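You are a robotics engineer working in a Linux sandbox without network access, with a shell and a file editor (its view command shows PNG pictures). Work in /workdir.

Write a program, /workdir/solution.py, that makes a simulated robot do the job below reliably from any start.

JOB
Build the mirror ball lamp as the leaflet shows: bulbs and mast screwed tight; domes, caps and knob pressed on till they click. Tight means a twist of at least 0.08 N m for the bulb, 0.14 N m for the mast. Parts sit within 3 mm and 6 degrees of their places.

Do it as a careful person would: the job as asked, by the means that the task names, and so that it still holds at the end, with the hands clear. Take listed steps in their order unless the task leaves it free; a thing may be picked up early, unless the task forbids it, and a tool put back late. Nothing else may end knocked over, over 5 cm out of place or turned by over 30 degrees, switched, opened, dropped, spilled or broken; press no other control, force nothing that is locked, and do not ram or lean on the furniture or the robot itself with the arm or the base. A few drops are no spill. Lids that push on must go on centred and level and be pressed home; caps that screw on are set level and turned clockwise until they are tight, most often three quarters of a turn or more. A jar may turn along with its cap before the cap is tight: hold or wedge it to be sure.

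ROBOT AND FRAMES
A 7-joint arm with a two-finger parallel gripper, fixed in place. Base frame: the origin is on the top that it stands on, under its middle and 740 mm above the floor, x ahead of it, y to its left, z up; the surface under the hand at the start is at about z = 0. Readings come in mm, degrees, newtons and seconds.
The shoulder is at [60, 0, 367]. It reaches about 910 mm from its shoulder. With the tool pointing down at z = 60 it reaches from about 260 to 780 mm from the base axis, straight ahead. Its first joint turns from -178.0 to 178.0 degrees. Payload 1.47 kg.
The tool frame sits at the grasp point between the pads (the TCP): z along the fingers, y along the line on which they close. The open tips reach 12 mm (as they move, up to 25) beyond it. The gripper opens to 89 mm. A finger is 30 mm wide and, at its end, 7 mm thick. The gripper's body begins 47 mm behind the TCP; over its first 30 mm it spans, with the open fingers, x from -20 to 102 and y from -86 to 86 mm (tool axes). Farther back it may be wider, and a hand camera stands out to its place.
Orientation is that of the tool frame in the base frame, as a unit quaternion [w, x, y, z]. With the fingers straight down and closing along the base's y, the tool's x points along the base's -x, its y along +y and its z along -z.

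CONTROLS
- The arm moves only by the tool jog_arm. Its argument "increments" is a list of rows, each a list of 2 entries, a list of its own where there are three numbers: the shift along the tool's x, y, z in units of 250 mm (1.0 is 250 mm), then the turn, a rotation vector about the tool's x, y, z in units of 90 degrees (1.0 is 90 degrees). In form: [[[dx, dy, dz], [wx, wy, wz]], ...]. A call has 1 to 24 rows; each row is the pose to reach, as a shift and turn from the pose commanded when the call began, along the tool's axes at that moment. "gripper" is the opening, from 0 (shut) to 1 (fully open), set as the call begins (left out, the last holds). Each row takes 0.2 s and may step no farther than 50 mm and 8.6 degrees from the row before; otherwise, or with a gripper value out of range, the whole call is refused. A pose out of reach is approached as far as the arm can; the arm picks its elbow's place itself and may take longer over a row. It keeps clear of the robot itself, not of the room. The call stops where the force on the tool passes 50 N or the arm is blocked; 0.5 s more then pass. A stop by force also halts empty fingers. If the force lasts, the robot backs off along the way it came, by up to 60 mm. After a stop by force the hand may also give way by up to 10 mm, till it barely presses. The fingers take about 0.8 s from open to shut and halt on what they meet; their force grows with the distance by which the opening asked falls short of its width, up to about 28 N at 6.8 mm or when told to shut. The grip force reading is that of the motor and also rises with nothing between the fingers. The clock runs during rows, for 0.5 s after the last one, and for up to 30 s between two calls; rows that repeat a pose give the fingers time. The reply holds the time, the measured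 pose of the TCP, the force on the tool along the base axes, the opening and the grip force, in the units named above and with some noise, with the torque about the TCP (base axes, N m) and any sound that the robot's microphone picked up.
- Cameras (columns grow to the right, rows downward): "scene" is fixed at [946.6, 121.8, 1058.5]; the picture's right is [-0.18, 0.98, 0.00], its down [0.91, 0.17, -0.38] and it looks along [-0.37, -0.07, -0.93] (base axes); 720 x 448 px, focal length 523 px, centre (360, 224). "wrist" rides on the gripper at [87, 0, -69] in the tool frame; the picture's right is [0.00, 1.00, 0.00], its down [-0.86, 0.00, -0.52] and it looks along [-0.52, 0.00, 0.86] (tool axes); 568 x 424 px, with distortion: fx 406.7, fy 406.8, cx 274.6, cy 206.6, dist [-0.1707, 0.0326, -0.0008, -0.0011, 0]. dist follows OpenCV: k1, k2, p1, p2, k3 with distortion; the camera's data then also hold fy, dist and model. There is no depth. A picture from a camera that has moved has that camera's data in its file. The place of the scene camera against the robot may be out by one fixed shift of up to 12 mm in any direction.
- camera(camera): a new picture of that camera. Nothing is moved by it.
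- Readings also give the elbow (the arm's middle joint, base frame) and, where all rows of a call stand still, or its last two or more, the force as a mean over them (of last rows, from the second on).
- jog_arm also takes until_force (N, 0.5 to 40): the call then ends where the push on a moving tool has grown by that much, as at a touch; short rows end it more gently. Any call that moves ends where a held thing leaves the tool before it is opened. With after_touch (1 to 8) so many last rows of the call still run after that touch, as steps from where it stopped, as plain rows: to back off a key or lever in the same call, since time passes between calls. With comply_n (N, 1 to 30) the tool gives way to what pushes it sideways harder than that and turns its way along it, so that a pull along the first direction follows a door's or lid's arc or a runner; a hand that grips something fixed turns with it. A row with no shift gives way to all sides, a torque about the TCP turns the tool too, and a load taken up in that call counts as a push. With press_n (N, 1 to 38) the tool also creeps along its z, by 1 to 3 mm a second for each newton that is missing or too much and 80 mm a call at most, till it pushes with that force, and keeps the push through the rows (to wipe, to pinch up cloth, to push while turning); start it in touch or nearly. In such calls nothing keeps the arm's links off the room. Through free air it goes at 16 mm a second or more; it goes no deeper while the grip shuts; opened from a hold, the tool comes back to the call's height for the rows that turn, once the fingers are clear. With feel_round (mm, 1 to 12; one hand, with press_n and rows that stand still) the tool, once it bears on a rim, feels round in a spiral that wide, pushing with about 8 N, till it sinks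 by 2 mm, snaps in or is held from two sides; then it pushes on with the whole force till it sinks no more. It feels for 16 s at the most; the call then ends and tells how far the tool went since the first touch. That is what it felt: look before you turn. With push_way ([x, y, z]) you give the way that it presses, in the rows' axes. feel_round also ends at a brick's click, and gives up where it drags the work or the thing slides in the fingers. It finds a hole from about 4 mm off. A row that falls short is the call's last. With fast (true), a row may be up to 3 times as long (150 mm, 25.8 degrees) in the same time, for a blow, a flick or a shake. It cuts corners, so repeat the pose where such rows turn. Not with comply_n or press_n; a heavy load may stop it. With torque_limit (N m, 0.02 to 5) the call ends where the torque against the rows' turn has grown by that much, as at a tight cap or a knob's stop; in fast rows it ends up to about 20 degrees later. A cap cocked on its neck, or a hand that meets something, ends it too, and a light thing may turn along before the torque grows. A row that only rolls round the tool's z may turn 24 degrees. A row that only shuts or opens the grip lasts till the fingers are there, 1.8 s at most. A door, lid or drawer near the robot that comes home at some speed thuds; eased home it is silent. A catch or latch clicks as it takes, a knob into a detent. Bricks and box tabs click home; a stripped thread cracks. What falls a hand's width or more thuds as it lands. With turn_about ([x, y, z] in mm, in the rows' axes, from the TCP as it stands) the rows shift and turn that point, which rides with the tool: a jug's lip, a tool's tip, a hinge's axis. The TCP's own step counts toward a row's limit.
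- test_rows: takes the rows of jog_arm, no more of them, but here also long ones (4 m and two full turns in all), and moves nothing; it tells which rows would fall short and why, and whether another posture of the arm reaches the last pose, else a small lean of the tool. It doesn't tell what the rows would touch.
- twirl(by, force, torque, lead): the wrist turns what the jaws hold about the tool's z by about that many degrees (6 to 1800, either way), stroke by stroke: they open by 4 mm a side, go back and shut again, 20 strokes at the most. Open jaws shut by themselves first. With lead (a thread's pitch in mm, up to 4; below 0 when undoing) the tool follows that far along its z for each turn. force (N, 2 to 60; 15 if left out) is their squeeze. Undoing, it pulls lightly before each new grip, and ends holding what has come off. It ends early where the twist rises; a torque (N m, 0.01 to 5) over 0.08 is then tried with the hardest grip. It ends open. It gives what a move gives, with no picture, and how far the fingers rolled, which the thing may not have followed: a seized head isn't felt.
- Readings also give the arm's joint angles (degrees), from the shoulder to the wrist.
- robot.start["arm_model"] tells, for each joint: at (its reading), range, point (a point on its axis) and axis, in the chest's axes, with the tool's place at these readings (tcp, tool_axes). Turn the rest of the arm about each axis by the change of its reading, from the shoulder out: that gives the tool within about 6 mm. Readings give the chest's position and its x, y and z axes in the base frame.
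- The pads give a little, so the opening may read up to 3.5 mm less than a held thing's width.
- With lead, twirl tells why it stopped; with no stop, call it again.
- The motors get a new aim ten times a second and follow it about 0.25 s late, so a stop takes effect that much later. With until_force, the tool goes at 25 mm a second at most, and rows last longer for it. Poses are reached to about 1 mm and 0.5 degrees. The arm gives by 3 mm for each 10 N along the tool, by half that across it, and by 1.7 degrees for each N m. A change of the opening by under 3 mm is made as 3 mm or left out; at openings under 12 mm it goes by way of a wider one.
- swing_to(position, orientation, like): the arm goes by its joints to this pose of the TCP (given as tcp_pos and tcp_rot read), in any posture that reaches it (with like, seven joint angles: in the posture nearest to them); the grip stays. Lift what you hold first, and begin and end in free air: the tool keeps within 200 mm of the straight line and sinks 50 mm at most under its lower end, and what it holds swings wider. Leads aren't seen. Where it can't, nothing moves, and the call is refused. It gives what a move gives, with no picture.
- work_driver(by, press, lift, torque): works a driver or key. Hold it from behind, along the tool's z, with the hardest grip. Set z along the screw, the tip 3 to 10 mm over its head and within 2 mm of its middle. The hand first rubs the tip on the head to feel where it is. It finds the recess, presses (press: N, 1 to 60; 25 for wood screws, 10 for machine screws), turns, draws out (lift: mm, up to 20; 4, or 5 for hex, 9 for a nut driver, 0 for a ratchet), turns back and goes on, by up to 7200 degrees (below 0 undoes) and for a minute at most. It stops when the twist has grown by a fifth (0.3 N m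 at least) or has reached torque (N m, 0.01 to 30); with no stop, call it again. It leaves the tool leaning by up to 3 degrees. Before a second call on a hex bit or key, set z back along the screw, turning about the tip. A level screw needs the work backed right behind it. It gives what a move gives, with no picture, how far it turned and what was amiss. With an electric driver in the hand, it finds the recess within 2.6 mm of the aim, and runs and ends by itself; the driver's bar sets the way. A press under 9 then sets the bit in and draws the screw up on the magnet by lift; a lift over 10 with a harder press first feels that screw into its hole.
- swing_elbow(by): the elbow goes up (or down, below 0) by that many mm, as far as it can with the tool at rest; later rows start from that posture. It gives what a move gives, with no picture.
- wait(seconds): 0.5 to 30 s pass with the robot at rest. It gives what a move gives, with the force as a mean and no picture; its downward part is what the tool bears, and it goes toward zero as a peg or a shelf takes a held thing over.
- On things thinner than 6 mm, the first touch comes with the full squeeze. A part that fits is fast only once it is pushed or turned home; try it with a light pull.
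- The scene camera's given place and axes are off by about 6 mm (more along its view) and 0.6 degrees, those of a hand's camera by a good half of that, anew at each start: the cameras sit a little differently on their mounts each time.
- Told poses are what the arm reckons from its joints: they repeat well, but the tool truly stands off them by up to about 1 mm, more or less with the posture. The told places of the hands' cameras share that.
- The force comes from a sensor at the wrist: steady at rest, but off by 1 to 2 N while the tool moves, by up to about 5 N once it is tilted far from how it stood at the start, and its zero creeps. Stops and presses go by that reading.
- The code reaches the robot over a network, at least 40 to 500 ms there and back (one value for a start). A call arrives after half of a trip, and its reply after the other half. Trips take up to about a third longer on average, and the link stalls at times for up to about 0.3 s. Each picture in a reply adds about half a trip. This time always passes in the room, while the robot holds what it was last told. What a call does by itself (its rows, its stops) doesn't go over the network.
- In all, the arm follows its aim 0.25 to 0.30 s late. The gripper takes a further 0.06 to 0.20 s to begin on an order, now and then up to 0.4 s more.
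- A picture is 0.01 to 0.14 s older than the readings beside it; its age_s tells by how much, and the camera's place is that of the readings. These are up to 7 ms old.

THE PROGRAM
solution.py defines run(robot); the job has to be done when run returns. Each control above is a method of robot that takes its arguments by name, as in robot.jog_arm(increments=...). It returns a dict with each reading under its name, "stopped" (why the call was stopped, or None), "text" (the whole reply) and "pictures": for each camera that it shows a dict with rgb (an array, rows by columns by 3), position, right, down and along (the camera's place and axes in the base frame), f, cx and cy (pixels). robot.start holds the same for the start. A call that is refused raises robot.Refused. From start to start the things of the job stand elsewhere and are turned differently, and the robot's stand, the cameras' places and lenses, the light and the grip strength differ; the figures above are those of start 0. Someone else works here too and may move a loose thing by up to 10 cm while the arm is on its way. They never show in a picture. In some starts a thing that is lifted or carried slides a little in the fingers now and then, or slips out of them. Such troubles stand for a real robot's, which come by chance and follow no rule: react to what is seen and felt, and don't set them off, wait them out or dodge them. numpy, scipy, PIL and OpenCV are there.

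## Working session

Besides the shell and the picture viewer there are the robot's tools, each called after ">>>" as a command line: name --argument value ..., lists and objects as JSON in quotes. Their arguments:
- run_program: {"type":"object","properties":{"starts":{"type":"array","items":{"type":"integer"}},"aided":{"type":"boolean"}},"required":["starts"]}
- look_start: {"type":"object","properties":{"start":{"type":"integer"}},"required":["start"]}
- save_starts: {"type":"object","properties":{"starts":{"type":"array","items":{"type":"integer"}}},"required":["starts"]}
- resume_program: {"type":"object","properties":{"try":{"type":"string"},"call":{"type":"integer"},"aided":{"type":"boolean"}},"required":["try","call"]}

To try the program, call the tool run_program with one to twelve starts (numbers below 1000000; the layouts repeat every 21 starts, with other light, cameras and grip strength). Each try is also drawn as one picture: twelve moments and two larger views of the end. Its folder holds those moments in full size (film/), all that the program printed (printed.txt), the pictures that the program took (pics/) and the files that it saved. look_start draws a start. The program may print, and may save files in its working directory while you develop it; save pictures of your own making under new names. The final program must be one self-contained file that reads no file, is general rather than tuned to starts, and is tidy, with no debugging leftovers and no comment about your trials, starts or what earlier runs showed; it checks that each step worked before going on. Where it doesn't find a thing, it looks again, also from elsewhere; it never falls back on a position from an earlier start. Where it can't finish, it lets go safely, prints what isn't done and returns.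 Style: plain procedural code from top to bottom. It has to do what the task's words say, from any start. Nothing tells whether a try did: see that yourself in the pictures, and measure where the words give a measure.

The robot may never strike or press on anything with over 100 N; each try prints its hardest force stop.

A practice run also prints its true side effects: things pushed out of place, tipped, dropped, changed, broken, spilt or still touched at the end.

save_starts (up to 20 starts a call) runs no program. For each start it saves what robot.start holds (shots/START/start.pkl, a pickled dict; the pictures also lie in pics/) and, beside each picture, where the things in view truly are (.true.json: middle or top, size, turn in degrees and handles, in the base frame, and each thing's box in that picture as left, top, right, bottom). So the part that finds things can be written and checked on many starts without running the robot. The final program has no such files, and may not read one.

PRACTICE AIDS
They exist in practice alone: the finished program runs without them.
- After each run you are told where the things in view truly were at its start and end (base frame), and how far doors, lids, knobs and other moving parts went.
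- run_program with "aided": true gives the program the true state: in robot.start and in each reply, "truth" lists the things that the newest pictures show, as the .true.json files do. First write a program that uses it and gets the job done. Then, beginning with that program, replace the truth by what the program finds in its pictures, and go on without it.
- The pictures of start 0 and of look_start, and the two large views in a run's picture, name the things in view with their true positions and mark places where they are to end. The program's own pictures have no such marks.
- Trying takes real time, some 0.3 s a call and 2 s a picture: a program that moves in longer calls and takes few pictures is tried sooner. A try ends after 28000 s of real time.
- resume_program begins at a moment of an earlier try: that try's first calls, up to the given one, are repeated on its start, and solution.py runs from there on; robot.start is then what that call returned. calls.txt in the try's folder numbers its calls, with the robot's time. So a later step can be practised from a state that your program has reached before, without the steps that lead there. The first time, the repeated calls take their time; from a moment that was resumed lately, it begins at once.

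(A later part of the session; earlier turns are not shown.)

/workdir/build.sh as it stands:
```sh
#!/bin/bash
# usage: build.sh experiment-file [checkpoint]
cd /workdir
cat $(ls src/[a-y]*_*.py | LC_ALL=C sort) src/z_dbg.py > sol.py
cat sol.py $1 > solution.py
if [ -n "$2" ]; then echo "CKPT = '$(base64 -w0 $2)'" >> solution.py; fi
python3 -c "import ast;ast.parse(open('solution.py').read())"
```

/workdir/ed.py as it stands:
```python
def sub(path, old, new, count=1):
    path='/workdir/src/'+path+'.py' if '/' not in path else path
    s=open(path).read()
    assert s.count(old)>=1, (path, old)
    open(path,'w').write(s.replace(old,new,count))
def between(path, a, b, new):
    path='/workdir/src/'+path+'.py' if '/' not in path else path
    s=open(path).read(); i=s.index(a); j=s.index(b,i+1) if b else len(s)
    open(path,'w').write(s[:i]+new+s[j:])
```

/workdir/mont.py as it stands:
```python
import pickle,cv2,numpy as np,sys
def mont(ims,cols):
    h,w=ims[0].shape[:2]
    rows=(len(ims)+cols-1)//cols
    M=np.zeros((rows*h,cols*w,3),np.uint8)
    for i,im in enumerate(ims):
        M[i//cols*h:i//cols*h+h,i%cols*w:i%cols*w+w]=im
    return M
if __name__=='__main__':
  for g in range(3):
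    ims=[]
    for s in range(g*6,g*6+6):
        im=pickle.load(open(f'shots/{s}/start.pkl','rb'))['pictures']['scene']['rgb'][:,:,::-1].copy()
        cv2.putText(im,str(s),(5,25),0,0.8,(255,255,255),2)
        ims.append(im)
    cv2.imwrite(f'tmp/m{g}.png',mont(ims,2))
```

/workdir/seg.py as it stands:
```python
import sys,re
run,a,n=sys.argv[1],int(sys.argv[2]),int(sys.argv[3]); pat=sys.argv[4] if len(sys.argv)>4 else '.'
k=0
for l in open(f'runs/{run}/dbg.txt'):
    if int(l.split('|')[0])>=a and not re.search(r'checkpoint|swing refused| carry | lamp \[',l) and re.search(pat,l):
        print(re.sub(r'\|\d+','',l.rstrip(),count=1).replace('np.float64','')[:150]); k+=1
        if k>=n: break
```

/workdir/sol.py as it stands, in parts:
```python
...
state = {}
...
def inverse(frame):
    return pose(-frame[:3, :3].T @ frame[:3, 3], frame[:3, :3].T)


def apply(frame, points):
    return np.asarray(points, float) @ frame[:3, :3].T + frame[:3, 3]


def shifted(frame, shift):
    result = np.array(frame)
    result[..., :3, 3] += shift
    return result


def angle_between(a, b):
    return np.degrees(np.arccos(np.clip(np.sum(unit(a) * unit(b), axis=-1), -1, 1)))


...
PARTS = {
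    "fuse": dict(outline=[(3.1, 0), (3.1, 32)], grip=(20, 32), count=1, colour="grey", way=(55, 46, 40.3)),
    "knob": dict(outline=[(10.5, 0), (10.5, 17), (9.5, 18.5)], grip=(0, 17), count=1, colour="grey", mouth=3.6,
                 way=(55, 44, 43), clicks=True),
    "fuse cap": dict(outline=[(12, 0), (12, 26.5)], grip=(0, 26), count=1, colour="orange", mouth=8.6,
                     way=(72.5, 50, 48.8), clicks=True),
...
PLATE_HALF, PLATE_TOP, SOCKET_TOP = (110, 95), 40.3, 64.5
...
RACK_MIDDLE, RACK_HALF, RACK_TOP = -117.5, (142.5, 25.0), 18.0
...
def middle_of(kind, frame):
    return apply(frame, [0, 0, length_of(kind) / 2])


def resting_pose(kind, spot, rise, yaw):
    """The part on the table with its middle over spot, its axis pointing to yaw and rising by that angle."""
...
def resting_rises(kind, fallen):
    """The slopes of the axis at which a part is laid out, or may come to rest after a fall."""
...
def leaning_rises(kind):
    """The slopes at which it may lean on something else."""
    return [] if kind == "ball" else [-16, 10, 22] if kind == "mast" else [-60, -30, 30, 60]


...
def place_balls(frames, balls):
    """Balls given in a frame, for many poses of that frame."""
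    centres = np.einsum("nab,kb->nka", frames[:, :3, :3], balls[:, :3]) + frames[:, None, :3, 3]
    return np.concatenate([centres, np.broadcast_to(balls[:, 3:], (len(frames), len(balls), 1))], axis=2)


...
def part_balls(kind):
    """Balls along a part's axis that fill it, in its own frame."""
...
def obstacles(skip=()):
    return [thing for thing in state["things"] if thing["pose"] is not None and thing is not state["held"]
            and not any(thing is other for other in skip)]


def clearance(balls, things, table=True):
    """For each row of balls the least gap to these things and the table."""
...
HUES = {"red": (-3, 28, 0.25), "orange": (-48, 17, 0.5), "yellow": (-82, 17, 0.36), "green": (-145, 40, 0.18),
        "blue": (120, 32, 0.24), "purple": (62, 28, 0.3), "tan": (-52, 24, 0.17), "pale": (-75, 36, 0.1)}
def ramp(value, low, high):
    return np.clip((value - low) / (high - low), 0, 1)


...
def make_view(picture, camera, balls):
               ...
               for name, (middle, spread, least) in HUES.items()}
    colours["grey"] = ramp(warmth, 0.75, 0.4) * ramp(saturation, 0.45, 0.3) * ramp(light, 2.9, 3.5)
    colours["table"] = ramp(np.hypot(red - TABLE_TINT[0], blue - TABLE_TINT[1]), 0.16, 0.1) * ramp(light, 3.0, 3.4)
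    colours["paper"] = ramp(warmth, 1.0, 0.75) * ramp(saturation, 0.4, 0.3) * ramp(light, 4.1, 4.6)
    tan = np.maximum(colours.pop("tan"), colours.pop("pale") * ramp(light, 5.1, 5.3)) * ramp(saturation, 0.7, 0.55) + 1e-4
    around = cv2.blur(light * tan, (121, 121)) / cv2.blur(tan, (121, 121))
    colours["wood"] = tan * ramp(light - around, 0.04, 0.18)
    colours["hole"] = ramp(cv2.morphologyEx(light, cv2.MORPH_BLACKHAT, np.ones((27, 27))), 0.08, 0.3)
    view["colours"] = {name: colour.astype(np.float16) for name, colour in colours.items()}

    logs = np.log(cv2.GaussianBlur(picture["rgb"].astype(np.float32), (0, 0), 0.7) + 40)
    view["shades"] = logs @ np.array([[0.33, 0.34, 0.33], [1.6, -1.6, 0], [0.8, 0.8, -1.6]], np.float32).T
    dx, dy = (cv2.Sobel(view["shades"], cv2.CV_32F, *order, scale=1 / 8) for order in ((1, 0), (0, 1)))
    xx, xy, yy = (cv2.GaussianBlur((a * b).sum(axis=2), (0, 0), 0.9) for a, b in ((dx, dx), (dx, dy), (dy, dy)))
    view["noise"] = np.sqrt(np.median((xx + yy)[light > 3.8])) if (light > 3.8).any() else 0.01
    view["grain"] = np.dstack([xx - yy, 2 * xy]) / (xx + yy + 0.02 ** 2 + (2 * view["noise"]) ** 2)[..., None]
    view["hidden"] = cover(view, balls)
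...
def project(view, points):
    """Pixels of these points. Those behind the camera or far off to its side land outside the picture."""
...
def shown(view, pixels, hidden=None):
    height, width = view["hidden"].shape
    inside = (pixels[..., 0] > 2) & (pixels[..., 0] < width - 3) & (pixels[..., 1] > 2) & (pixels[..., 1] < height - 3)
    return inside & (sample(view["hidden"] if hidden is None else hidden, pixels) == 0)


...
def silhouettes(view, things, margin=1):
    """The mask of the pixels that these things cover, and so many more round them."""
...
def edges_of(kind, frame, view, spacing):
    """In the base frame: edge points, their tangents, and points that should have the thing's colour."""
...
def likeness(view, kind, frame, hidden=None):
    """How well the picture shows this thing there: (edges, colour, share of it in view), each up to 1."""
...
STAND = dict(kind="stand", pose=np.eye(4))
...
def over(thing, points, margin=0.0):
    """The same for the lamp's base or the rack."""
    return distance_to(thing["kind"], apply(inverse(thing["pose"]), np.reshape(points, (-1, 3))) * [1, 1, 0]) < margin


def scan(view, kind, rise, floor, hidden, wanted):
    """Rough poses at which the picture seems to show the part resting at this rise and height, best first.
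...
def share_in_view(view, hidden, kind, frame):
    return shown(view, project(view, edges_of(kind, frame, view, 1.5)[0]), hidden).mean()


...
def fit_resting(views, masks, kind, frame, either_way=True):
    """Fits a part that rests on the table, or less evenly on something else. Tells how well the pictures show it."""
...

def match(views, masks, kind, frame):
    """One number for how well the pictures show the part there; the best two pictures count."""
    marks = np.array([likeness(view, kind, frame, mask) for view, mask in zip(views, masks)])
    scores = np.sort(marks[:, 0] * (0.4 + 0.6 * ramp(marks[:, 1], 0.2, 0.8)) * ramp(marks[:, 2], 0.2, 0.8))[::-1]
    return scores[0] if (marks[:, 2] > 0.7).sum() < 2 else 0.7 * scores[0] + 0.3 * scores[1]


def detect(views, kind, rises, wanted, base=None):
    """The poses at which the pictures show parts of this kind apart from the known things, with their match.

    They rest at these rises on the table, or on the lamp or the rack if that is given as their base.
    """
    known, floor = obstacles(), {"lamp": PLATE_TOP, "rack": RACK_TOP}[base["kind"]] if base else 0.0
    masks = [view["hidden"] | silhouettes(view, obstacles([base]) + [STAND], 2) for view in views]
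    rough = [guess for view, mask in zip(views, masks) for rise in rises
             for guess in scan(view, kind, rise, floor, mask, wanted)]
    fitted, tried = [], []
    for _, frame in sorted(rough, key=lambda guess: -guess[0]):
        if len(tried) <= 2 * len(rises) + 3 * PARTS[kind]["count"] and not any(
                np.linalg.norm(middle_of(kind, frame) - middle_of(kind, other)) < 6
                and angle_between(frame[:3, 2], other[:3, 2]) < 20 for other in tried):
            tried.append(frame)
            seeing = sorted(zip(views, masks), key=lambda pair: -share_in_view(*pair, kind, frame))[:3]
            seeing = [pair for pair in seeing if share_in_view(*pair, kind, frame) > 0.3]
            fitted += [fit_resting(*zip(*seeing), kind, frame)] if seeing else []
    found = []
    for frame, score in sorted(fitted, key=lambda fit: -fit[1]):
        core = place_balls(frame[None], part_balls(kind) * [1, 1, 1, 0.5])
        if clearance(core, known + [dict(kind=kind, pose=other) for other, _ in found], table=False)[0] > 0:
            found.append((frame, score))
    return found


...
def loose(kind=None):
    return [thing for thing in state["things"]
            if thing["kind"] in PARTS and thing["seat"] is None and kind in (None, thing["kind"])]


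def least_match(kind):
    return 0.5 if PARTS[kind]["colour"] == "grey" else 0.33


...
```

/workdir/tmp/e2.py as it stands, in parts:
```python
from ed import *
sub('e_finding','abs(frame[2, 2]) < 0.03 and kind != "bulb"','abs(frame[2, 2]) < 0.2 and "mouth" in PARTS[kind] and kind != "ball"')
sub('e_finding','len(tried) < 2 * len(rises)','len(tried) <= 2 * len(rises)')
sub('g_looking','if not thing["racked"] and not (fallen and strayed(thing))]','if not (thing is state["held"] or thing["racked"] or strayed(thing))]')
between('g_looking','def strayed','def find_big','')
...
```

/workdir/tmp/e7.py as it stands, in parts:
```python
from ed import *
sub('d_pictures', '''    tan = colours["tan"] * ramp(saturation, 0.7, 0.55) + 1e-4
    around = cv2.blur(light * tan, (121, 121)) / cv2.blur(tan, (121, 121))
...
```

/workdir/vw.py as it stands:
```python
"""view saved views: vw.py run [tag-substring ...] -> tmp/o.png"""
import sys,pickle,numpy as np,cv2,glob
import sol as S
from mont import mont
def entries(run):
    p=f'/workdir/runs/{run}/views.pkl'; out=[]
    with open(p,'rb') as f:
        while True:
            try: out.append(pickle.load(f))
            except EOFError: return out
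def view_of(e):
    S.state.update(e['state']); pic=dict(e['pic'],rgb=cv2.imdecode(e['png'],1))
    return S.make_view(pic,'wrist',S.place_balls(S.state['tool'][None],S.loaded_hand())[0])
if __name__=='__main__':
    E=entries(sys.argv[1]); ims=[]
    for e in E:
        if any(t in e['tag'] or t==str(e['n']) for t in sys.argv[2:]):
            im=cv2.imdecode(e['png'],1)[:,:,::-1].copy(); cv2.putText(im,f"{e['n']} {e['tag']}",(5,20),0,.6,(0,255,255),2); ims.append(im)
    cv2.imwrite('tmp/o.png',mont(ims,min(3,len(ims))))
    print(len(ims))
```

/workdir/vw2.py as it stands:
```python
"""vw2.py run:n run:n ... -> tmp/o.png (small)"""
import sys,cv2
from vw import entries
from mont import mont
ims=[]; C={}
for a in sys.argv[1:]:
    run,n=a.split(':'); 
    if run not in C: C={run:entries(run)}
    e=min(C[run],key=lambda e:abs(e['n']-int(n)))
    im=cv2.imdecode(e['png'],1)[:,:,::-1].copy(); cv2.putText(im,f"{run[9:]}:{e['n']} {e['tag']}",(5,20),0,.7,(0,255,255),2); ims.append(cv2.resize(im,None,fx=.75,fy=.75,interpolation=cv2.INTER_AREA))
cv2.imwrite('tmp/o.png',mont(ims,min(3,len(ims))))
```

```bash
cd /workdir; for s in 1 7 13 16; do echo "## $s"; python3 seg.py 038_start$s 0 200 | sed -n '/DROP/,$p' | grep -v "assign" | cut -c1-135 | head -48; done
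```

```text
## 1
37 DROP fuse [651.6,148.4,118.1] tilt 3.6
39 TROUBLE the fuse was dropped
49 found fuse 0.61 0.61 [624.5,165.7,42.3] err [0.5,-0.7,0.7] tilt 89/90
49 ===== fuse c18.7/sl80/tilt18/o18 646.1
49 rearrange c6.6/sl-90/tilt10/o14 (0,0,14,(6.2),0.0)
52 refit fuse [0.46,-0.1,-0.52] turn 0.23 score 0.78 of 0.61 err [0.1,-0.5,1.2] tilt 89/91
58    . z 63.1 F [-0.1,-0.1,0.5] T [-0.03,0.03,-0.01] w 19.9 {'stopped': 'row 4: touch'}
58 touched [0.44,-0.03,-0.5] [-0.2,-0.2,0.4]
59 grip fuse 6.0 expected 6.2 F [0.7,1.2,2.3]
63 held fuse foot [-0.0,-1.1,0.6] turn 0.28 [0.7,0.58,0.51,0.48,0.39,0.6,0.29,0.4] err [1.3,0.0,2.4] tilt 90/90
66    . z 24.9 F [0.0,0.0,0.4] T [-0.01,0.0,0.0] w 6.0 {'stopped': 'row 15: touch'}
66 put fuse [-0.48,-0.28,-0.41] [-0.1,0.0,0.4]
68 ===== fuse c14.0/sl-30/tilt60/o18 421.9
72 refit fuse [0.0,1.5,-0.0] turn 0.56 score 0.76 of 0.61 err [0.4,-0.2,-0.1] tilt 90/90
79    . z 25.8 F [-0.2,0.5,0.1] T [-0.02,-0.03,-0.07] w 24.0 {'stopped': 'row 4: touch'}
79 touched [0.58,0.54,-0.35] [0.0,-0.1,0.2]
80 grip fuse 6.5 expected 6.2 F [-0.4,0.5,0.2]
84 held fuse foot [0.69,-0.86,-0.66] turn 0.25 [0.78,0.71,0.7,0.48,0.68,0.57,0.67,0.65] err [0.1,0.2,-0.3] tilt 179/0
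90 down [-0.5,67.0,40.5] [0.5,-0.7,0.1]
93 seated fuse [-0.03,0.2,-0.23] [0.44,0.69,1.0] err -
## 7
45 DROP fuse [731.6,5.5,76.9] tilt 1.0
47 TROUBLE the fuse was dropped
80 found fuse 0.57 0.57 [698.3,32.2,3.1] err -
80 ===== fuse NONE 699.1
80 rearrange c6.4/sl90/tilt0/o10 (0,-2.5,9,(6.2),0.0)
84 refit fuse [0.65,0.49,-0.01] turn 4.9 score 0.79 of 0.57 err [-1.0,0.3,-0.1] tilt 90/90
91    . z 25.3 F [-0.3,0.1,0.5] T [-0.03,-0.01,0.01] w 16.6 {'stopped': 'row 4: touch'}
91 touched [-0.3,-0.6,-1.4] [-0.3,-0.1,0.3]
92 grip fuse 6.4 expected 6.2 F [-0.1,0.2,-0.1]
96 held fuse foot [-0.11,0.07,0.05] turn 0.15 [0.6,0.48,0.39,0.45,0.43,0.34,0.41,0.33] err [-1.5,0.7,-0.2] tilt 90/90
99    . z 25.0 F [-0.2,0.4,0.7] T [-0.06,-0.03,0.01] w 6.4 {'stopped': 'row 15: touch'}
99 put fuse [-0.28,-0.58,-0.12] [-0.1,0.2,0.6]
101 ===== fuse c14.9/sl50/tilt40/o18 466.8
104 refit fuse [0.44,-0.04,-0.01] turn 0.02 score 0.79 of 0.57 err [-1.2,0.6,-0.1] tilt 90/90
110    . z 28.9 F [0.3,0.2,0.5] T [0.03,0.04,0.03] w 24.0 {'stopped': 'row 4: touch'}
110 touched [0.25,-0.12,-0.62] [0.0,0.3,0.5]
111 grip fuse 6.4 expected 6.2 F [0.2,-0.2,0.2]
115 held fuse foot [-0.1,-5.0,0.5] turn 9.6 [0.8,0.68,0.62,0.61,0.61,0.91,0.61,0.23] err [-0.8,2.3,-1.4] tilt 179/10
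121    . z 92.4 F [-0.1,0.6,2.0] T [0.03,-0.04,-0.01] w 6.4 {'stopped': 'row 6: touch'}
121 down [-0.5,68.6,57.7] [-0.1,0.1,0.9]
122    . z 92.4 F [-0.4,0.6,1.8] T [0.0,-0.03,-0.01] w 6.4 {'stopped': 'row 3: touch'}
122 down [-0.5,68.6,57.7] [-0.4,0.1,0.7]
123    . z 88.4 F [-0.7,-0.5,10.4] T [-0.13,-0.02,-0.02] w 6.4 {'the tool went since the first touch': [0.0,-4.1,-4.0]}
124 felt [1.5,64.6,53.3] [0.4,-0.4,3.6]
125    . z 88.0 F [0.7,0.0,1.8] T [0.05,-0.04,-0.01] w 6.4 {'stopped': 'row 3: touch'}
125 down [1.4,64.8,53.3] [0.7,-0.5,0.7]
128 held fuse foot [-0.3,-1.3,0.0] turn 0.3 [1.1,0.9,1.0,1.0,0.7,1.0,0.6,0.3] err [-0.0,4.5,2.1] tilt 165/1
134    . z 89.0 F [-0.3,0.3,1.8] T [0.03,-0.03,0.0] w 6.4 {'stopped': 'row 8: touch'}
134 down [0.3,68.3,53.9] [-0.2,-0.2,0.6]
135    . z 88.9 F [-0.6,0.4,1.9] T [0.03,-0.04,0.0] w 6.4 {'stopped': 'row 3: touch'}
135 down [0.2,68.6,53.8] [-0.5,-0.1,0.7]
136    . z 70.4 F [-0.4,0.6,2.3] T [0.05,-0.04,-0.01] w 6.1 {'stopped': 'row 8: it sank and bears again,or is held from two sides','the
136 felt [-8.0,67.5,35.6] [-0.3,0.1,1.1]
137 down [-8.0,67.6,39.9] [0.0,-0.3,0.0]
140 seated fuse [-0.12,0.28,-0.08] [0.26,0.62,1.0] err [-18.7,-0.6,-12.2] tilt 90/0
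142 seated fuse [0.11,-0.23,0.01] [0.3,0.71,1.0] err [-18.8,-0.9,-12.3] tilt 90/0
144 seated fuse [0.24,-0.02,0.01] [0.17,0.27,1.0] err [-18.7,-0.9,-12.2] tilt 90/0
144 TROUBLE the fuse is not seen in its place
145 seated fuse [0.29,0.02,0.01] [0.17,0.29,1.0] err [-18.7,-0.9,-12.2] tilt 90/0
147 seated fuse [-0.11,0.08,0.06] [0.25,0.63,1.0] err [-18.6,-1.1,-12.2] tilt 90/0
149 seated fuse [-0.16,0.1,0.04] [0.29,0.41,1.0] err [-18.6,-0.9,-12.1] tilt 90/0
180 found fuse 0.58 0.58 [500.2,190.3,55.9] err [41.8,-63.3,-12.9] tilt 90/2
180 ===== fuse c2.6/sl-0/tilt2/o18 535.2
183 refit fuse [0.62,0.29,0.02] turn 1.2 score 0.08 of 0.58 err [41.2,-63.6,-12.9] tilt 90/4
187 refit fuse [1.2,-0.8,-0.3] turn 6.0 score 0.46 of 0.58 err [40.5,-62.5,-12.6] tilt 90/8
192 grip fuse 0.0 expected 6.2 F [0.0,0.3,0.0]
194 TROUBLE the fingers did not close on the fuse
226 found fuse 0.59 0.59 [404.7,-478.8,3.1] err -
## 13
38 DROP fuse [492.9,186.3,121.0] tilt 4.2
40 TROUBLE the fuse was dropped
50 found fuse 0.8 0.8 [443.1,262.1,56.4] err [31.9,-75.1,-0.4] tilt 0/6
50 ===== fuse c2.8/sl-0/tilt6/o18 514.8
53 refit fuse [1.1,1.1,-0.0] turn 2.1 score 0.08 of 0.75 err [30.8,-76.2,-0.4] tilt 0/8
57 refit fuse [0.91,0.21,0.03] turn 2.3 score 0.09 of 0.75 err [31.0,-75.3,-0.4] tilt 0/8
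57 TROUBLE the fuse is not where it was
89 found fuse 0.55 0.55 [520.0,106.1,56.5] err [-45.0,80.9,-0.5] tilt 0/2
89 ===== fuse c2.1/sl-0/tilt2/o18 530.7
92 refit fuse [0.57,0.73,0.05] turn 0.96 score 0.05 of 0.55 err [-45.5,80.2,-0.5] tilt 0/2
96 refit fuse [-0.46,0.67,-0.27] turn 1.3 score 0.06 of 0.55 err [-44.5,80.2,-0.2] tilt 0/3
96 TROUBLE the fuse is not where it was
106 found fuse 0.84 0.84 [520.6,126.9,56.2] err [-45.6,60.1,-0.2] tilt 0/30
106 ===== fuse c5.7/sl-20/tilt11/o18 535.8
109 refit fuse [-1.7,-3.9,-0.2] turn 0.62 score 0.12 of 0.75 err [-43.9,64.0,-0.0] tilt 0/30
113 refit fuse [0.39,0.78,-0.01] turn 0.44 score 0.07 of 0.75 err [-46.0,59.3,-0.2] tilt 0/30
113 TROUBLE the fuse is not where it was
123 found fuse 0.63 0.63 [309.9,125.7,55.2] err [165.1,61.3,0.8] tilt 0/33
123 ===== fuse c7.4/sl-20/tilt19/o18 334.4
126 refit fuse [1.0,-2.0,0.5] turn 3.0 score 0.13 of 0.63 err [164.1,63.3,0.3] tilt 0/35
130 refit fuse [-1.3,0.7,-0.1] turn 0.94 score 0.11 of 0.63 err [166.4,60.5,1.0] tilt 0/32
130 TROUBLE the fuse is not where it was
140 found fuse 0.8 0.8 [472.6,193.6,55.2] err [2.4,-6.6,0.8] tilt 0/23
140 ===== fuse c2.4/sl10/tilt13/o18 510.8
143 refit fuse [-0.21,-0.73,0.01] turn 1.4 score 0.43 of 0.75 err [2.6,-5.9,0.8] tilt 0/22
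147 grip fuse 6.4 expected 6.2 F [0.7,0.4,0.3]
151 held fuse foot [-1.0,0.4,0.6] turn 0.17 [0.79,0.66,0.75,0.74,0.65,0.66,0.6,0.74] err [2.3,-5.4,2.8] tilt 22/0
156    . z 85.3 F [2.0,-3.7,0.8] T [-0.11,-0.01,0.0] w 6.4 {'stopped': 'row 12: touch'}
161 down [-1.3,65.1,42.8] [0.4,-1.1,0.4]
164 seated fuse [0.19,0.08,0.0] [0.48,1.0,1.0] err [5.6,-9.7,-1.0] tilt 27/0
## 16
39 DROP fuse [633.2,247.8,126.2] tilt 4.9
40    . z 169.8 F [0.4,0.1,-0.1] T [-0.01,0.05,0.0] w 14.0 {'heard': 'thud'}
41 TROUBLE the fuse was dropped
45 found fuse 0.83 0.83 [616.3,250.0,16.0] err [-0.3,-1.0,0.0] tilt 0/0
45 ===== fuse c2.1/sl-0/tilt0/o18 665.1
48 refit fuse [-0.29,-0.48,0.0] turn 0.01 score 0.79 of 0.75 err [0.0,-0.5,0.0] tilt 0/0
55 grip fuse 6.4 expected 6.2 F [0.0,0.2,0.1]
59 held fuse foot [-0.77,-0.91,-0.94] turn 0.14 [0.81,0.7,0.69,0.5,0.67,0.52,0.47,0.37] err [0.6,-0.2,1.6] tilt 0/0
65    . z 98.8 F [-0.3,0.3,-0.1] T [-0.06,-0.02,0.0] w 6.4 {'stopped': 'row 7: touch'}
67 down [0.6,67.8,54.1] [-0.5,-1.0,2.3]
68 down [0.9,67.4,39.9] [0.0,-0.2,-0.1]
71 seated fuse [0.07,0.13,0.07] [0.64,0.98,1.0] err [0.1,-0.3,0.9] tilt 0/0
```

```bash
cd /workdir; export PYTHONPATH=.:$PYTHONPATH; python3 seg.py 038_start7 226 30 | grep -v assign | cut -c1-135; python3 vw2.py 038_start13:50 038_start13:143 038_start13:151 038_start13:164 038_start7:115 038_start7:128 038_start7:140 038_start7:187 038_start7:244
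```

```text
226 found fuse 0.59 0.59 [404.7,-478.8,3.1] err -
226 ===== fuse c14.3/sl-40/tilt50/o18 626.9
226 rearrange c4.1/sl-90/tilt0/o14 (0,0,14,(6.2),0.0)
229 refit fuse [-1.8,-0.0,0.0] turn 2.4 score 0.02 of 0.59 err -
233 refit fuse [0.6,-1.4,0.0] turn 0.25 score 0.11 of 0.59 err -
233 TROUBLE the fuse is not where it was
243 found fuse 0.61 0.61 [542.0,126.8,42.2] err [-0.0,0.2,0.8] tilt 90/90
243 ===== fuse NONE 556.6
243 rearrange NONE (0,0,14,(6.2),0.0)
243 rearrange NONE (0,0,14,(6.2),0.0)
243 TROUBLE there is no way to take the fuse
244 seated fuse [-0.21,-0.49,0.04] [0.38,0.81,1.0] err [-18.7,-0.8,-12.6] tilt 90/0
245 seated fuse [-0.18,-0.56,0.04] [0.37,0.74,1.0] err [-18.7,-0.8,-12.5] tilt 90/0
```

View /workdir/tmp/o.png

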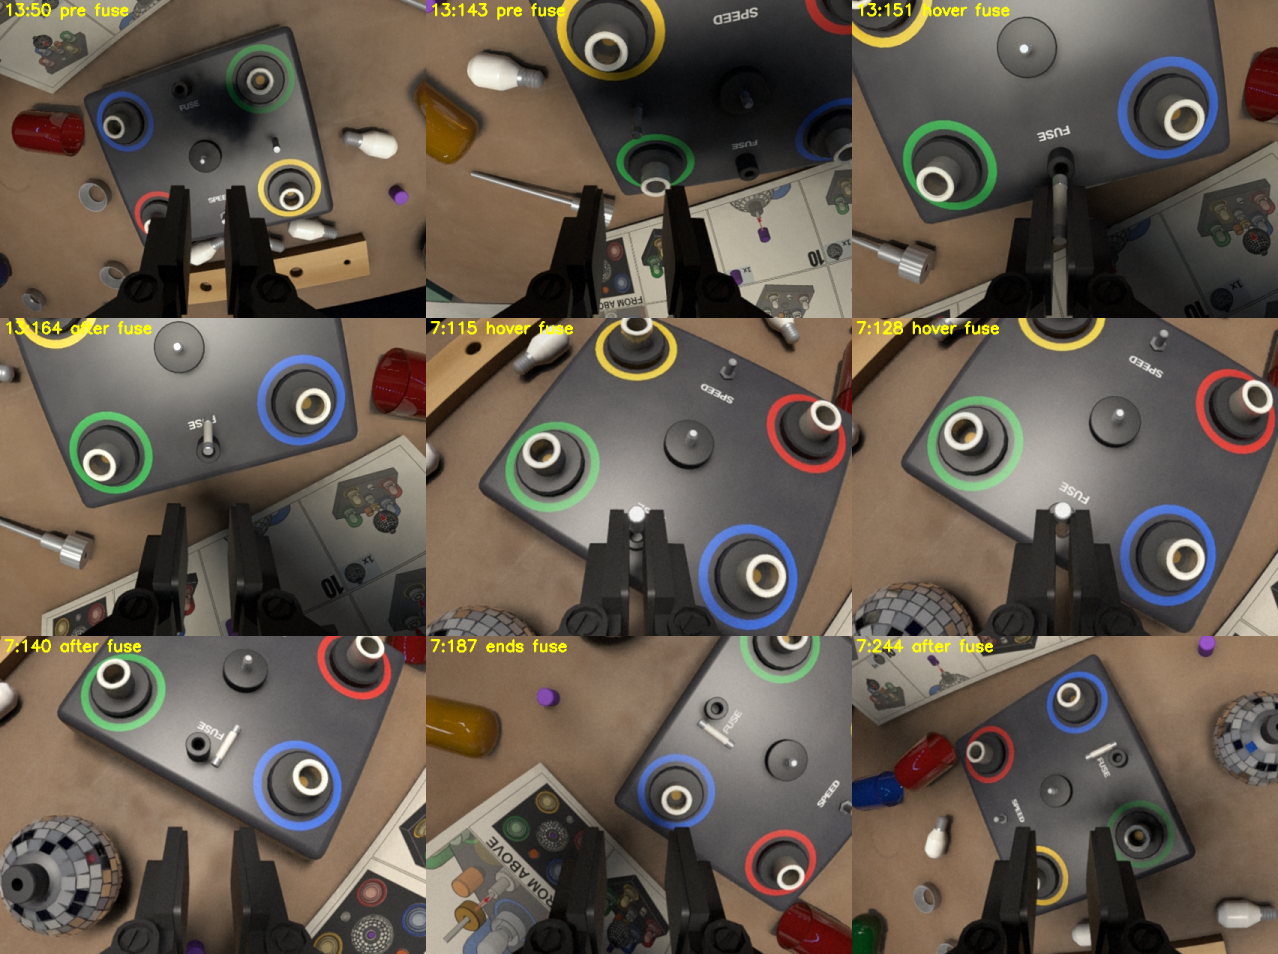

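```bash
cd /workdir; export PYTHONPATH=.:$PYTHONPATH; for s in 4 10; do echo "## $s"; python3 seg.py 038_start$s 0 900 "DROP|found|TROUBLE|grip " | cut -c1-110 | sed 's/TROUBLE the //' | head -32; done
```

```text
## 4
40 grip fuse 6.4 expected 6.2 F [-0.2,0.1,0.0]
43 DROP fuse [576.2,14.2,137.6] tilt 6.1
45 fuse was dropped
55 found fuse 0.61 0.61 [335.4,69.8,57.6] err [221.6,-66.8,-54.6] tilt 90/9
62 fuse is not where it was
72 found fuse 0.63 0.63 [510.3,-27.4,56.5] err [46.7,30.4,-53.5] tilt 90/7
79 fuse is not where it was
118 found fuse 0.59 0.59 [369.5,40.4,56.5] err -
125 fuse is not where it was
168 found fuse 0.69 0.69 [454.4,693.6,15.0] err -
168 TROUBLE there is no way to take the fuse
179 found fuse 0.73 0.73 [489.2,-28.2,56.2] err -
194 grip fuse 0.0 expected 6.2 F [0.2,0.2,-0.5]
196 fingers did not close on the fuse
206 found fuse 0.81 0.81 [436.2,188.1,55.1] err [120.8,-185.1,-52.1] tilt 90/31
213 fuse is not where it was
223 found fuse 0.79 0.79 [521.4,-10.2,56.9] err -
230 grip fuse 0.0 expected 6.2 F [-0.1,-0.7,-0.1]
232 fingers did not close on the fuse
236 found fuse 0.61 0.61 [556.3,1.9,9.2] err [0.7,1.1,-6.2] tilt 90/60
245 grip fuse 6.1 expected 6.2 F [0.5,0.0,-0.5]
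262 grip fuse 0.0 expected 6.2 F [-0.5,-0.1,4.9]
264 fingers did not close on the fuse
268 found fuse 0.62 0.72 [120.9,-398.1,14.8] err [-0.9,-1.9,-11.8] tilt 90/30
275 grip fuse 0.0 expected 6.2 F [0.7,0.1,-0.4]
277 fingers did not close on the fuse
287 found fuse 0.71 0.71 [576.0,86.8,56.8] err -
294 fuse is not where it was
304 found fuse 0.65 0.65 [345.1,53.1,54.4] err -
311 fuse is not where it was
348 found fuse 0.57 0.57 [516.9,150.3,52.3] err -
359 grip fuse 0.0 expected 6.2 F [0.1,0.1,-0.5]
## 10
36 grip fuse 6.5 expected 6.2 F [0.1,0.2,-0.2]
38 DROP fuse [281.4,-590.8,68.9] tilt 0.37
40 fuse was dropped
72 found fuse 0.6 0.6 [-131.7,-308.7,16.0] err -
81 fuse is not where it was
113 found fuse 0.57 0.57 [437.3,-388.1,56.6] err [-128.3,-181.9,-53.6] tilt 90/7
120 fuse is not where it was
124 found fuse 0.64 0.64 [309.9,-538.5,15.0] err [-0.9,-31.5,-12.0] tilt 90/29
140 grip fuse 0.0 expected 6.2 F [-0.9,-0.1,2.0]
142 fingers did not close on the fuse
152 found fuse 0.62 0.62 [284.4,-426.6,54.3] err [24.6,-143.4,-51.3] tilt 90/154
159 fuse is not where it was
169 found fuse 0.67 0.67 [336.6,-504.8,55.9] err [-27.6,-65.2,-52.9] tilt 90/149
176 fuse is not where it was
218 found fuse 0.59 0.59 [204.2,-360.9,54.4] err -
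233 grip fuse 0.0 expected 6.2 F [1.2,0.4,-0.4]
235 fingers did not close on the fuse
245 found fuse 0.79 0.79 [283.6,-282.2,56.2] err [25.4,-287.8,-53.2] tilt 90/28
252 fuse is not where it was
262 found fuse 0.62 0.62 [210.1,-397.3,55.0] err -
269 fuse is not where it was
279 found fuse 0.78 0.78 [333.8,-283.8,56.1] err -
293 grip fuse 0.0 expected 6.2 F [0.5,0.6,-0.1]
295 fingers did not close on the fuse
337 found fuse 0.57 0.57 [303.1,-570.2,15.3] err [5.9,0.2,-12.3] tilt 90/30
347 grip fuse 0.0 expected 6.2 F [0.4,1.0,0.3]
349 fingers did not close on the fuse
353 found fuse 0.73 0.73 [89.9,-544.4,10.6] err [219.1,-25.6,-7.6] tilt 90/121
361 fuse is not where it was
410 found fuse 0.59 0.59 [187.1,-624.8,9.9] err -
426 grip fuse 0.0 expected 6.2 F [0.3,0.8,0.8]
428 fingers did not close on the fuse
```

```bash
cd /workdir; export PYTHONPATH=.:$PYTHONPATH; cat > t_fuse.py <<'E'
"""offline: fuse detection in the views of the first search after each drop"""
import sol as S, numpy as np, re, sys, time
from vw import entries, view_of
CASES=[('038_start1',39,49),('038_start4',45,118),('038_start7',47,80),('038_start7',149,180),('038_start10',40,72),('038_start13',40,89),('038_start16',41,45),('038_start4',264,348)]
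for run,a,b in CASES:
    E=entries(run); es=[e for e in E if a<e['n']<=b]
    tr=[t for e in es for t in e['truth'] if t['name']=='fuse']
    if not tr: tr=[t for e in E if e['n']>b for t in e['truth'] if t['name']=='fuse'][:1]
    c=np.array(tr[-1]['centre'])
    views=[view_of(e) for e in es]
    views=[v for v in views if v['pose'][2,3]>260][-16:]
    S.loose('fuse')[0]['pose']=None
    rises=S.resting_rises('fuse',True)+(S.leaning_rises('fuse') if sys.argv[1:] else [])
    out=[]; t0=time.time()
    for base,w in((None,S.on_table),(S.state['lamp'],lambda s:S.over(S.state['lamp'],s,16))):
        for f,s in S.detect(views,'fuse',rises,w,base)[:4]:
            out.append((s,np.linalg.norm(S.middle_of('fuse',f)-c),S.angle_between(f[:3,2],S.UP),bool(base)))
    print(run,len(views),tr[-1]['tilt'],c,f'{time.time()-t0:.0f}s',' '.join(f"{'P' if p else 'T'}{s:.2f}/{t:.0f}{'*' if d<5 else '~' if d<20 else ''}" for s,d,t,p in sorted(out,reverse=True)[:6]),flush=True)
E
python3 t_fuse.py
```

```text
038_start1 5 89 [625. 165.  43.] 3s P0.70/2 P0.70/2 P0.68/90 P0.60/91* T0.47/0 T0.36/0
038_start4 16 90 [557.   3.   3.] 7s P0.64/5 P0.54/4 P0.52/6 T0.38/90 T0.32/90 T0.32/0~
038_start7 14 90 [698.  33.   3.] 6s T0.57/90* T0.54/90 P0.51/2 P0.45/1 P0.43/1 P0.41/4
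038_start7 14 90 [542. 127.  43.] 6s P0.58/2 P0.57/90* P0.57/4 P0.52/4 T0.51/90 T0.44/90
038_start10 13 90 [ 309. -570.    3.] 6s T0.60/0 P0.57/89 P0.57/7 T0.49/90 T0.48/0 P0.46/90
038_start13 16 0 [475. 187.  56.] 7s P0.84/1* P0.61/7 P0.54/4 P0.53/5 T0.27/90 T0.27/90
038_start16 2 0 [616. 249.  16.] 1s T0.83/0* T0.76/90 T0.71/90 T0.67/90 P0.65/5 P0.59/2
038_start4 16 90 [ 120. -400.    3.] 4s T0.61/90* P0.49/2 P0.47/3 P0.43/8 T0.41/90 T0.37/90
```

```bash
cd /workdir; export PYTHONPATH=.:$PYTHONPATH; cat > tmp/d2.py <<'E'
import sol as S, numpy as np, cv2
from vw import entries, view_of
rows=[]
for run,a,b,c in [('038_start4',45,118,(557,3,3)),('038_start10',40,120,(309,-570,3)),('038_start7',47,84,(698,33,3)),('038_start1',39,52,(625,165,43)),('038_start13',40,143,(475,187,56))]:
    E=[e for e in entries(run) if a<e['n']<=b]; crops=[]
    for e in E:
        v=view_of(e); p=S.project(v,np.array(c,float))
        if S.shown(v,p[None])[0] and len(crops)<9:
            im=cv2.imdecode(e['png'],1)[:,:,::-1]
            crops.append(cv2.resize(cv2.getRectSubPix(np.ascontiguousarray(im),(70,70),tuple(p)),None,fx=2,fy=2,interpolation=cv2.INTER_CUBIC))
    rows.append(np.hstack(crops+[np.zeros((140,140,3),np.uint8)]*(9-len(crops))))
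cv2.imwrite('tmp/o.png',np.vstack(rows))
E
python3 tmp/d2.py
```

```text
(no output)
```

View /workdir/tmp/o.png

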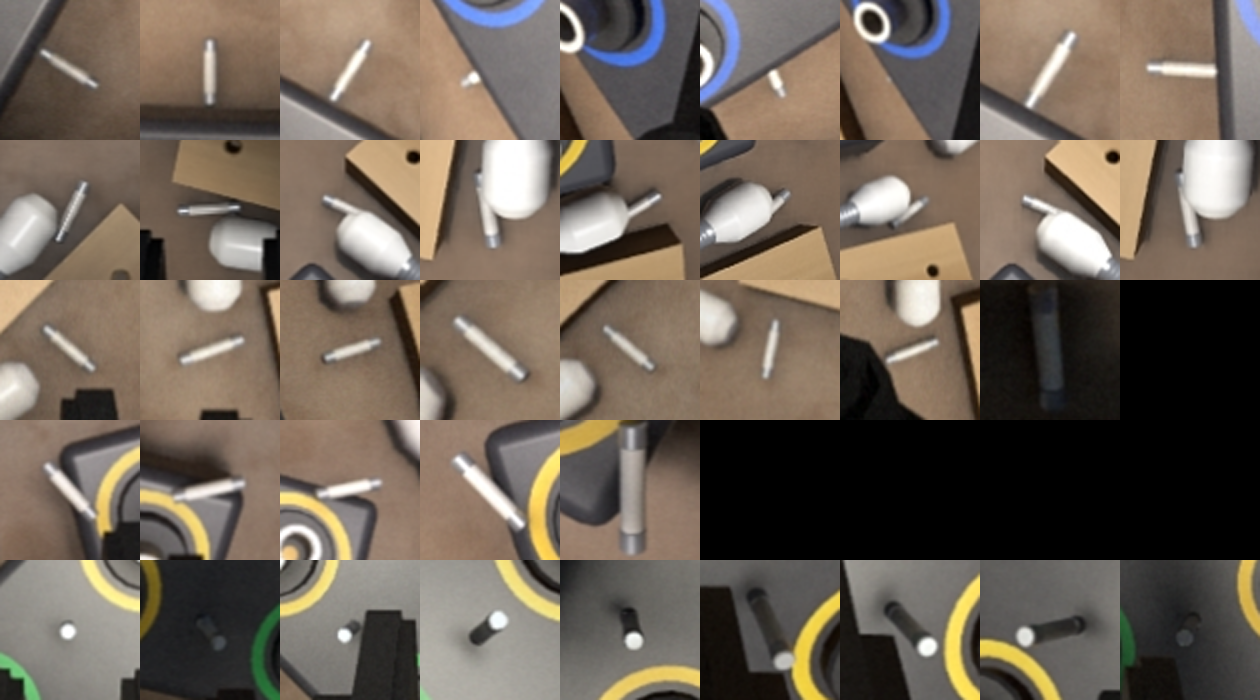

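```bash
cd /workdir; export PYTHONPATH=.:$PYTHONPATH; cat > tmp/e3.py <<'E'
from ed import *
sub('d_pictures','''    view["colours"] = {name''','''    brighter = ramp(cv2.morphologyEx(light, cv2.MORPH_TOPHAT, np.ones((27, 27))), 0.15, 0.35)
    colours["white"] = np.maximum(brighter * ramp(warmth, 1.0, 0.75) * ramp(saturation, 0.45, 0.3), 0.6 * colours["grey"])
    view["colours"] = {name''')
sub('b_parts','count=1, colour="grey", way=(55, 46, 40.3)','count=1, colour="white", way=(55, 46, 40.3)')
sub('g_looking','return 0.5 if PARTS[kind]["colour"] == "grey" else 0.33','return 0.33 if PARTS[kind]["colour"] in HUES else 0.5')
between('e_finding','def match','def detect','''def match(views, masks, kind, frame):
    """One number for how well the pictures show the part there. The best two count, unless it is a mere speck in them."""
    scores, whole = [], 0
    for view, mask in zip(views, masks):
        edges, colour, share = likeness(view, kind, frame, mask)
        outline = cv2.arcLength(cv2.convexHull(project(view, edges_of(kind, frame, view, 1.5)[0]).astype(np.float32)), True)
        scores.append(edges * (0.4 + 0.6 * ramp(colour, 0.2, 0.8)) * ramp(share, 0.2, 0.8) * ramp(outline, -10, 45))
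        whole += share > 0.7
    scores.sort(reverse=True)
    return scores[0] if whole < 2 else 0.7 * scores[0] + 0.3 * scores[1]


''')
E
python3 tmp/e3.py; ./build.sh empty.py; python3 t_fuse.py
```

```text
038_start1 5 89 [625. 165.  43.] 2s P0.60/91* P0.57/1 P0.45/2 T0.22/0 T0.22/0 T0.17/90
038_start4 16 90 [557.   3.   3.] 5s P0.57/3 P0.46/1 T0.31/90 P0.30/4 T0.26/0~ P0.15/90
038_start7 14 90 [698.  33.   3.] 4s T0.57/90* T0.50/90 P0.49/2 P0.42/4 P0.39/6 P0.36/1
038_start7 14 90 [542. 127.  43.] 4s P0.57/90* P0.51/2 P0.47/9 P0.39/90 T0.37/90 T0.32/90
038_start10 13 90 [ 309. -570.    3.] 4s P0.52/7 P0.51/91 T0.47/90 T0.43/90 P0.42/2 P0.35/6
038_start13 16 0 [475. 187.  56.] 9s P0.57/8 P0.51/6 P0.47/4 P0.27/6 T0.25/90 T0.25/90
038_start16 2 0 [616. 249.  16.] 1s P0.53/90 T0.52/0* P0.50/91 T0.50/90 P0.50/2 P0.42/1
038_start4 16 90 [ 120. -400.    3.] 5s T0.61/90* P0.45/2 P0.44/3 T0.35/90 T0.34/0 T0.18/90
```

```bash
cd /workdir; export PYTHONPATH=.:$PYTHONPATH; cat > tmp/d3.py <<'E'
import sol as S, numpy as np, cv2
from vw import entries, view_of
for run,a,b,c,rise,floor in [('038_start4',45,118,(557,3,3),0,0),('038_start10',40,72,(309,-570,3),0,0),('038_start13',40,89,(475,187,56),90,40.3),('038_start16',41,45,(616,249,16),90,0)]:
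    E=[e for e in entries(run) if a<e['n']<=b]; c=np.array(c,float)
    views=[view_of(e) for e in E]; views=[v for v in views if v['pose'][2,3]>260][-16:]
    S.loose('fuse')[0]['pose']=None
    base=S.state['lamp'] if floor else None
    masks=[v['hidden']|S.silhouettes(v,S.obstacles([base])+[S.STAND],2) for v in views]
    vis=[(v,m) for v,m in zip(views,masks) if S.shown(v,S.project(v,c)[None],m)[0]]
    print(run,len(vis),'rough',[[(round(s,2),round(np.linalg.norm(S.middle_of('fuse',f)-c))) for s,f in S.scan(v,'fuse',rise,floor,m,lambda s:np.linalg.norm(s-c,axis=1)<20)][:1] for v,m in vis])
    if not vis: continue
    fr,sc=max((S.fit_resting(*zip(*vis),'fuse',S.shifted(S.resting_pose('fuse',c,rise,y),S.UP*floor)) for y in range(0,180,15)),key=lambda f:f[1])
    print('  ',round(sc,2),S.middle_of('fuse',fr).round(1),[np.round(S.likeness(v,'fuse',fr,m),2).tolist() for v,m in vis],'core',S.clearance(S.place_balls(fr[None],S.part_balls('fuse')*[1,1,1,.5]),S.obstacles(),table=False))
E
python3 tmp/d3.py | sed 's/np.float64//g'
```

```text
038_start4 7 rough [[((1.28), 1)], [((1.17), 2)], [((1.15), 2)], [((1.2), 1)], [((1.06), 1)], [((1.26), 2)], [((1.12), 3)]]
   0.57 [556.7   3.8   3.1] [[0.62, 0.97, 0.77], [0.49, 0.89, 0.52], [0.53, 0.91, 0.48], [0.63, 0.94, 0.55], [0.47, 0.94, 0.76], [0.55, 0.84, 0.58], [0.57, 0.81, 0.76]] core [-0.53592669]
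038_start10 1 rough [[((1.07), 1)]]
   0.3 [ 307.7 -570.6    3.1] [[0.54, 0.82, 0.54]] core [-0.97025668]
038_start13 9 rough [[((1.07), 1)], [((1.2), 1)], [((1.15), 2)], [((0.7), 1)], [((0.83), 2)], [((0.93), 1)], [((1.02), 0)], [((0.82), 1)], [((0.87), 19)]]
   0.79 [475.4 187.5  55.2] [[0.75, 0.77, 1.0], [0.85, 0.75, 1.0], [0.82, 0.73, 1.0], [0.56, 0.77, 1.0], [0.55, 0.84, 1.0], [0.67, 0.75, 1.0], [0.7, 0.74, 1.0], [0.54, 0.73, 1.0], [0.41, 0.83, 1.0]] core [-0.22004258]
038_start16 2 rough [[((1.16), 1)], [((0.65), 2)]]
   0.52 [616.3 250.   16. ] [[0.94, 1.0, 1.0], [0.59, 0.48, 1.0]] core [45.55946551]
```

```bash
cd /workdir; export PYTHONPATH=.:$PYTHONPATH; python3 - <<'E'
from ed import *
sub('e_finding','for other, _ in found], table=False)[0] > 0:','for other, _ in found], table=False)[0] > -2:')
sub('./t_fuse.py',"bool(base)))","S.apply(S.inverse(base['pose']),S.middle_of('fuse',f))[:2].round().astype(int).tolist() if base else ''))")
sub('./t_fuse.py',"{'P' if p else 'T'}","{str(p).replace(' ','') if p else 'T'}")
E
./build.sh empty.py; python3 t_fuse.py
```

```text
038_start1 5 89 [625. 165.  43.] 3s [10,-46]0.69/7 [109,-76]0.60/91* [-62,-93]0.57/1 [-85,-87]0.45/2 T0.22/0 T0.22/0
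038_start4 16 90 [557.   3.   3.] 5s [-6,51]0.57/3 [-54,76]0.54/6 T0.51/90* [-100,41]0.46/1 T0.31/90 [-86,35]0.30/4
038_start7 14 90 [698.  33.   3.] 7s T0.57/90* T0.50/90 [6,52]0.49/2 [100,-62]0.42/4 [105,-52]0.39/6 [106,-45]0.36/1
038_start7 14 90 [542. 127.  43.] 7s [-14,57]0.57/90* [-85,85]0.51/2 [8,-46]0.47/9 [-85,-87]0.39/90 T0.37/90 T0.33/90
038_start10 13 90 [ 309. -570.    3.] 7s [84,85]0.52/7 [94,-94]0.51/91 T0.47/90 T0.43/90 [-103,65]0.42/2 [-76,-91]0.35/6
038_start13 16 0 [475. 187.  56.] 7s [11,-49]0.66/8 [103,-68]0.57/8 [75,-90]0.51/6 [104,-55]0.47/4 T0.25/90 T0.25/90
038_start16 2 0 [616. 249.  16.] 1s [106,44]0.53/90 T0.52/0* [106,72]0.50/91 T0.50/90 [106,-42]0.50/2 [107,21]0.42/1
038_start4 16 90 [ 120. -400.    3.] 5s T0.61/90* [-93,69]0.46/5 [-69,83]0.45/2 [-85,85]0.44/3 T0.35/90 T0.34/0
```

```bash
cd /workdir; export PYTHONPATH=.:$PYTHONPATH; cat > tmp/e4.py <<'E'
from ed import *
between('e_finding','def match',None,'''def view_matches(views, masks, kind, frame):
    """How well each picture shows the part there, and in which it is wholly in view. A mere speck counts less."""
    edges, colour, share = np.array([likeness(view, kind, frame, mask) for view, mask in zip(views, masks)]).T
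    outlines = [cv2.convexHull(project(view, edges_of(kind, frame, view, 1.5)[0]).astype(np.float32)) for view in views]
    size = ramp(np.array([cv2.arcLength(outline, True) for outline in outlines]), -25, 45)
    return edges * (0.4 + 0.6 * ramp(colour, 0.2, 0.8)) * ramp(share, 0.2, 0.8) * size, share > 0.7


def match(views, masks, kind, frame):
    """One number for how well the pictures show the part there; the best two pictures count."""
    scores, whole = view_matches(views, masks, kind, frame)
    return scores.max() if whole.sum() < 2 else np.sort(scores)[-2:] @ [0.3, 0.7]


def detect(views, kind, rises, wanted, base=None):
    """The poses at which the pictures show parts of this kind apart from the known things, with their match.

    They rest at these rises on the table, or on the lamp or the rack if that is given as their base.
    What only a few of the pictures show counts less.
    """
    floor = {"lamp": PLATE_TOP, "rack": RACK_TOP}[base["kind"]] if base else 0.0
    masks = [view["hidden"] | silhouettes(view, obstacles([base]) + [STAND], 2) for view in views]
    rough = [guess for view, mask in zip(views, masks) for rise in rises
             for guess in scan(view, kind, rise, floor, mask, wanted)]
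    middles, axes = (np.array([point_of(frame) for _, frame in rough]).reshape(-1, 3)
                     for point_of in (functools.partial(middle_of, kind), lambda frame: frame[:3, 2]))
    alike = (np.linalg.norm(middles[:, None] - middles, axis=2) < 6) & (angle_between(axes[:, None], axes) < 20)
    fitted, tried = [], []
    for i in np.argsort(-0.08 * np.minimum(alike.sum(axis=1), 4) - [score for score, _ in rough]):
        if len(tried) <= 2 * len(rises) + 3 * PARTS[kind]["count"] and not alike[i, tried].any():
            tried.append(i)
            shares = np.array([share_in_view(view, mask, kind, rough[i][1]) for view, mask in zip(views, masks)])
            seeing = [(views[k], masks[k]) for k in np.argsort(-shares, kind="stable") if shares[k] > 0.3]
            if seeing:
                frame, score = fit_resting(*zip(*seeing[:3]), kind, rough[i][1])
                scores, whole = view_matches(*zip(*seeing), kind, frame)
                fitted.append((frame, score * (1 - 0.4 * (whole & (scores < score / 2)).sum() / max(whole.sum(), 1))))
    found = []
    for frame, score in sorted(fitted, key=lambda fit: -fit[1]):
        core = place_balls(frame[None], part_balls(kind) * [1, 1, 1, 0.5])
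        if clearance(core, obstacles() + [dict(kind=kind, pose=other) for other, _ in found], table=False)[0] > -2:
            found.append((frame, score))
    return found


''')
E
python3 tmp/e4.py; ./build.sh empty.py; python3 t_fuse.py; head -30 t_det.py
```

```text
038_start1 5 89 [625. 165.  43.] 4s [109,-76]0.64/89* [-62,-93]0.49/1 [10,-46]0.49/7 [-57,-93]0.47/2 T0.25/0 T0.22/0
038_start4 16 90 [557.   3.   3.] 8s T0.51/90* [-6,51]0.38/3 [-100,41]0.37/1 [-54,76]0.37/6 T0.31/90 [-86,35]0.22/4
038_start7 14 90 [698.  33.   3.] 7s T0.57/90* T0.50/90 [103,60]0.48/90 [6,52]0.36/2 [100,-62]0.36/4 [105,-52]0.33/6
038_start7 14 90 [542. 127.  43.] 6s [-14,57]0.57/90* [-85,85]0.38/2 T0.37/90 T0.33/90 T0.32/90 T0.32/90
038_start10 13 90 [ 309. -570.    3.] 4s T0.47/90 [94,-94]0.42/91 [78,87]0.37/90 T0.34/90 [105,-53]0.33/3 [-76,-91]0.29/6
038_start13 16 0 [475. 187.  56.] 5s [89,-86]0.46/90 [105,-49]0.46/91 [106,-71]0.40/91 [101,-40]0.33/1 T0.20/90 T0.19/90
038_start16 2 0 [616. 249.  16.] 1s T0.57/0* [106,44]0.53/90 [106,72]0.50/91 T0.50/90 [106,-42]0.50/2 [107,21]0.34/1
038_start4 16 90 [ 120. -400.    3.] 5s T0.53/90* [-80,87]0.37/90 [-72,83]0.36/92 T0.35/90 [90,48]0.29/2 T0.20/0
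from off import *
NAMES={'mirror ball':'ball','speed knob':'knob','tip cap':'top cap'}
ORDER=['blue dome','green dome','yellow dome','red dome','ball','fuse cap','collar','top cap','mast','bulb','reflector','knob']
for n in map(int,sys.argv[1:]):
    L=load(logs(n)); t0=time.time()
    S.state['cast']['wrist']=S.colour_cast([e['pic'] for e in L[1:] if e['tag']=='survey'])
    out,S.state['camera_mount'],S.state['table']=pickle.load(open(f'tmp/big{n}.pkl','rb'))
    V=[view_of(e) for e in L[1:] if e['tag']!='scene']
    known=[dict(kind=k,pose=out[k][0]) for k in out]; tr=truth(L); txt=[]
    for kind in ORDER:
        F=S.detect(V,kind,known,lambda p:S.over_table(p,5 if kind=="mast" else 25),False); c=S.PARTS[kind]['count']
        s=''
        for T,sc in F[:c]:
            known.append(dict(kind=kind,pose=T)); m=S.middle_of(kind,T)
            d=[np.linalg.norm(m-t['centre']) for t in tr if NAMES.get(t['name'],t['name'])==kind]
            s+=f'{sc:.2f}'+(f'!{min(d):.0f}' if d and min(d)>2.5 else '')+' '
        txt.append(kind[:3]+' '+s+('/%.2f'%F[c][1] if len(F)>c else '')+('MISSING' if len(F)<c else ''))
    print(n,'|'.join(txt),'t%.0f'%(time.time()-t0),flush=True)
    pickle.dump(known,open(f'tmp/det{n}.pkl','wb'))
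```

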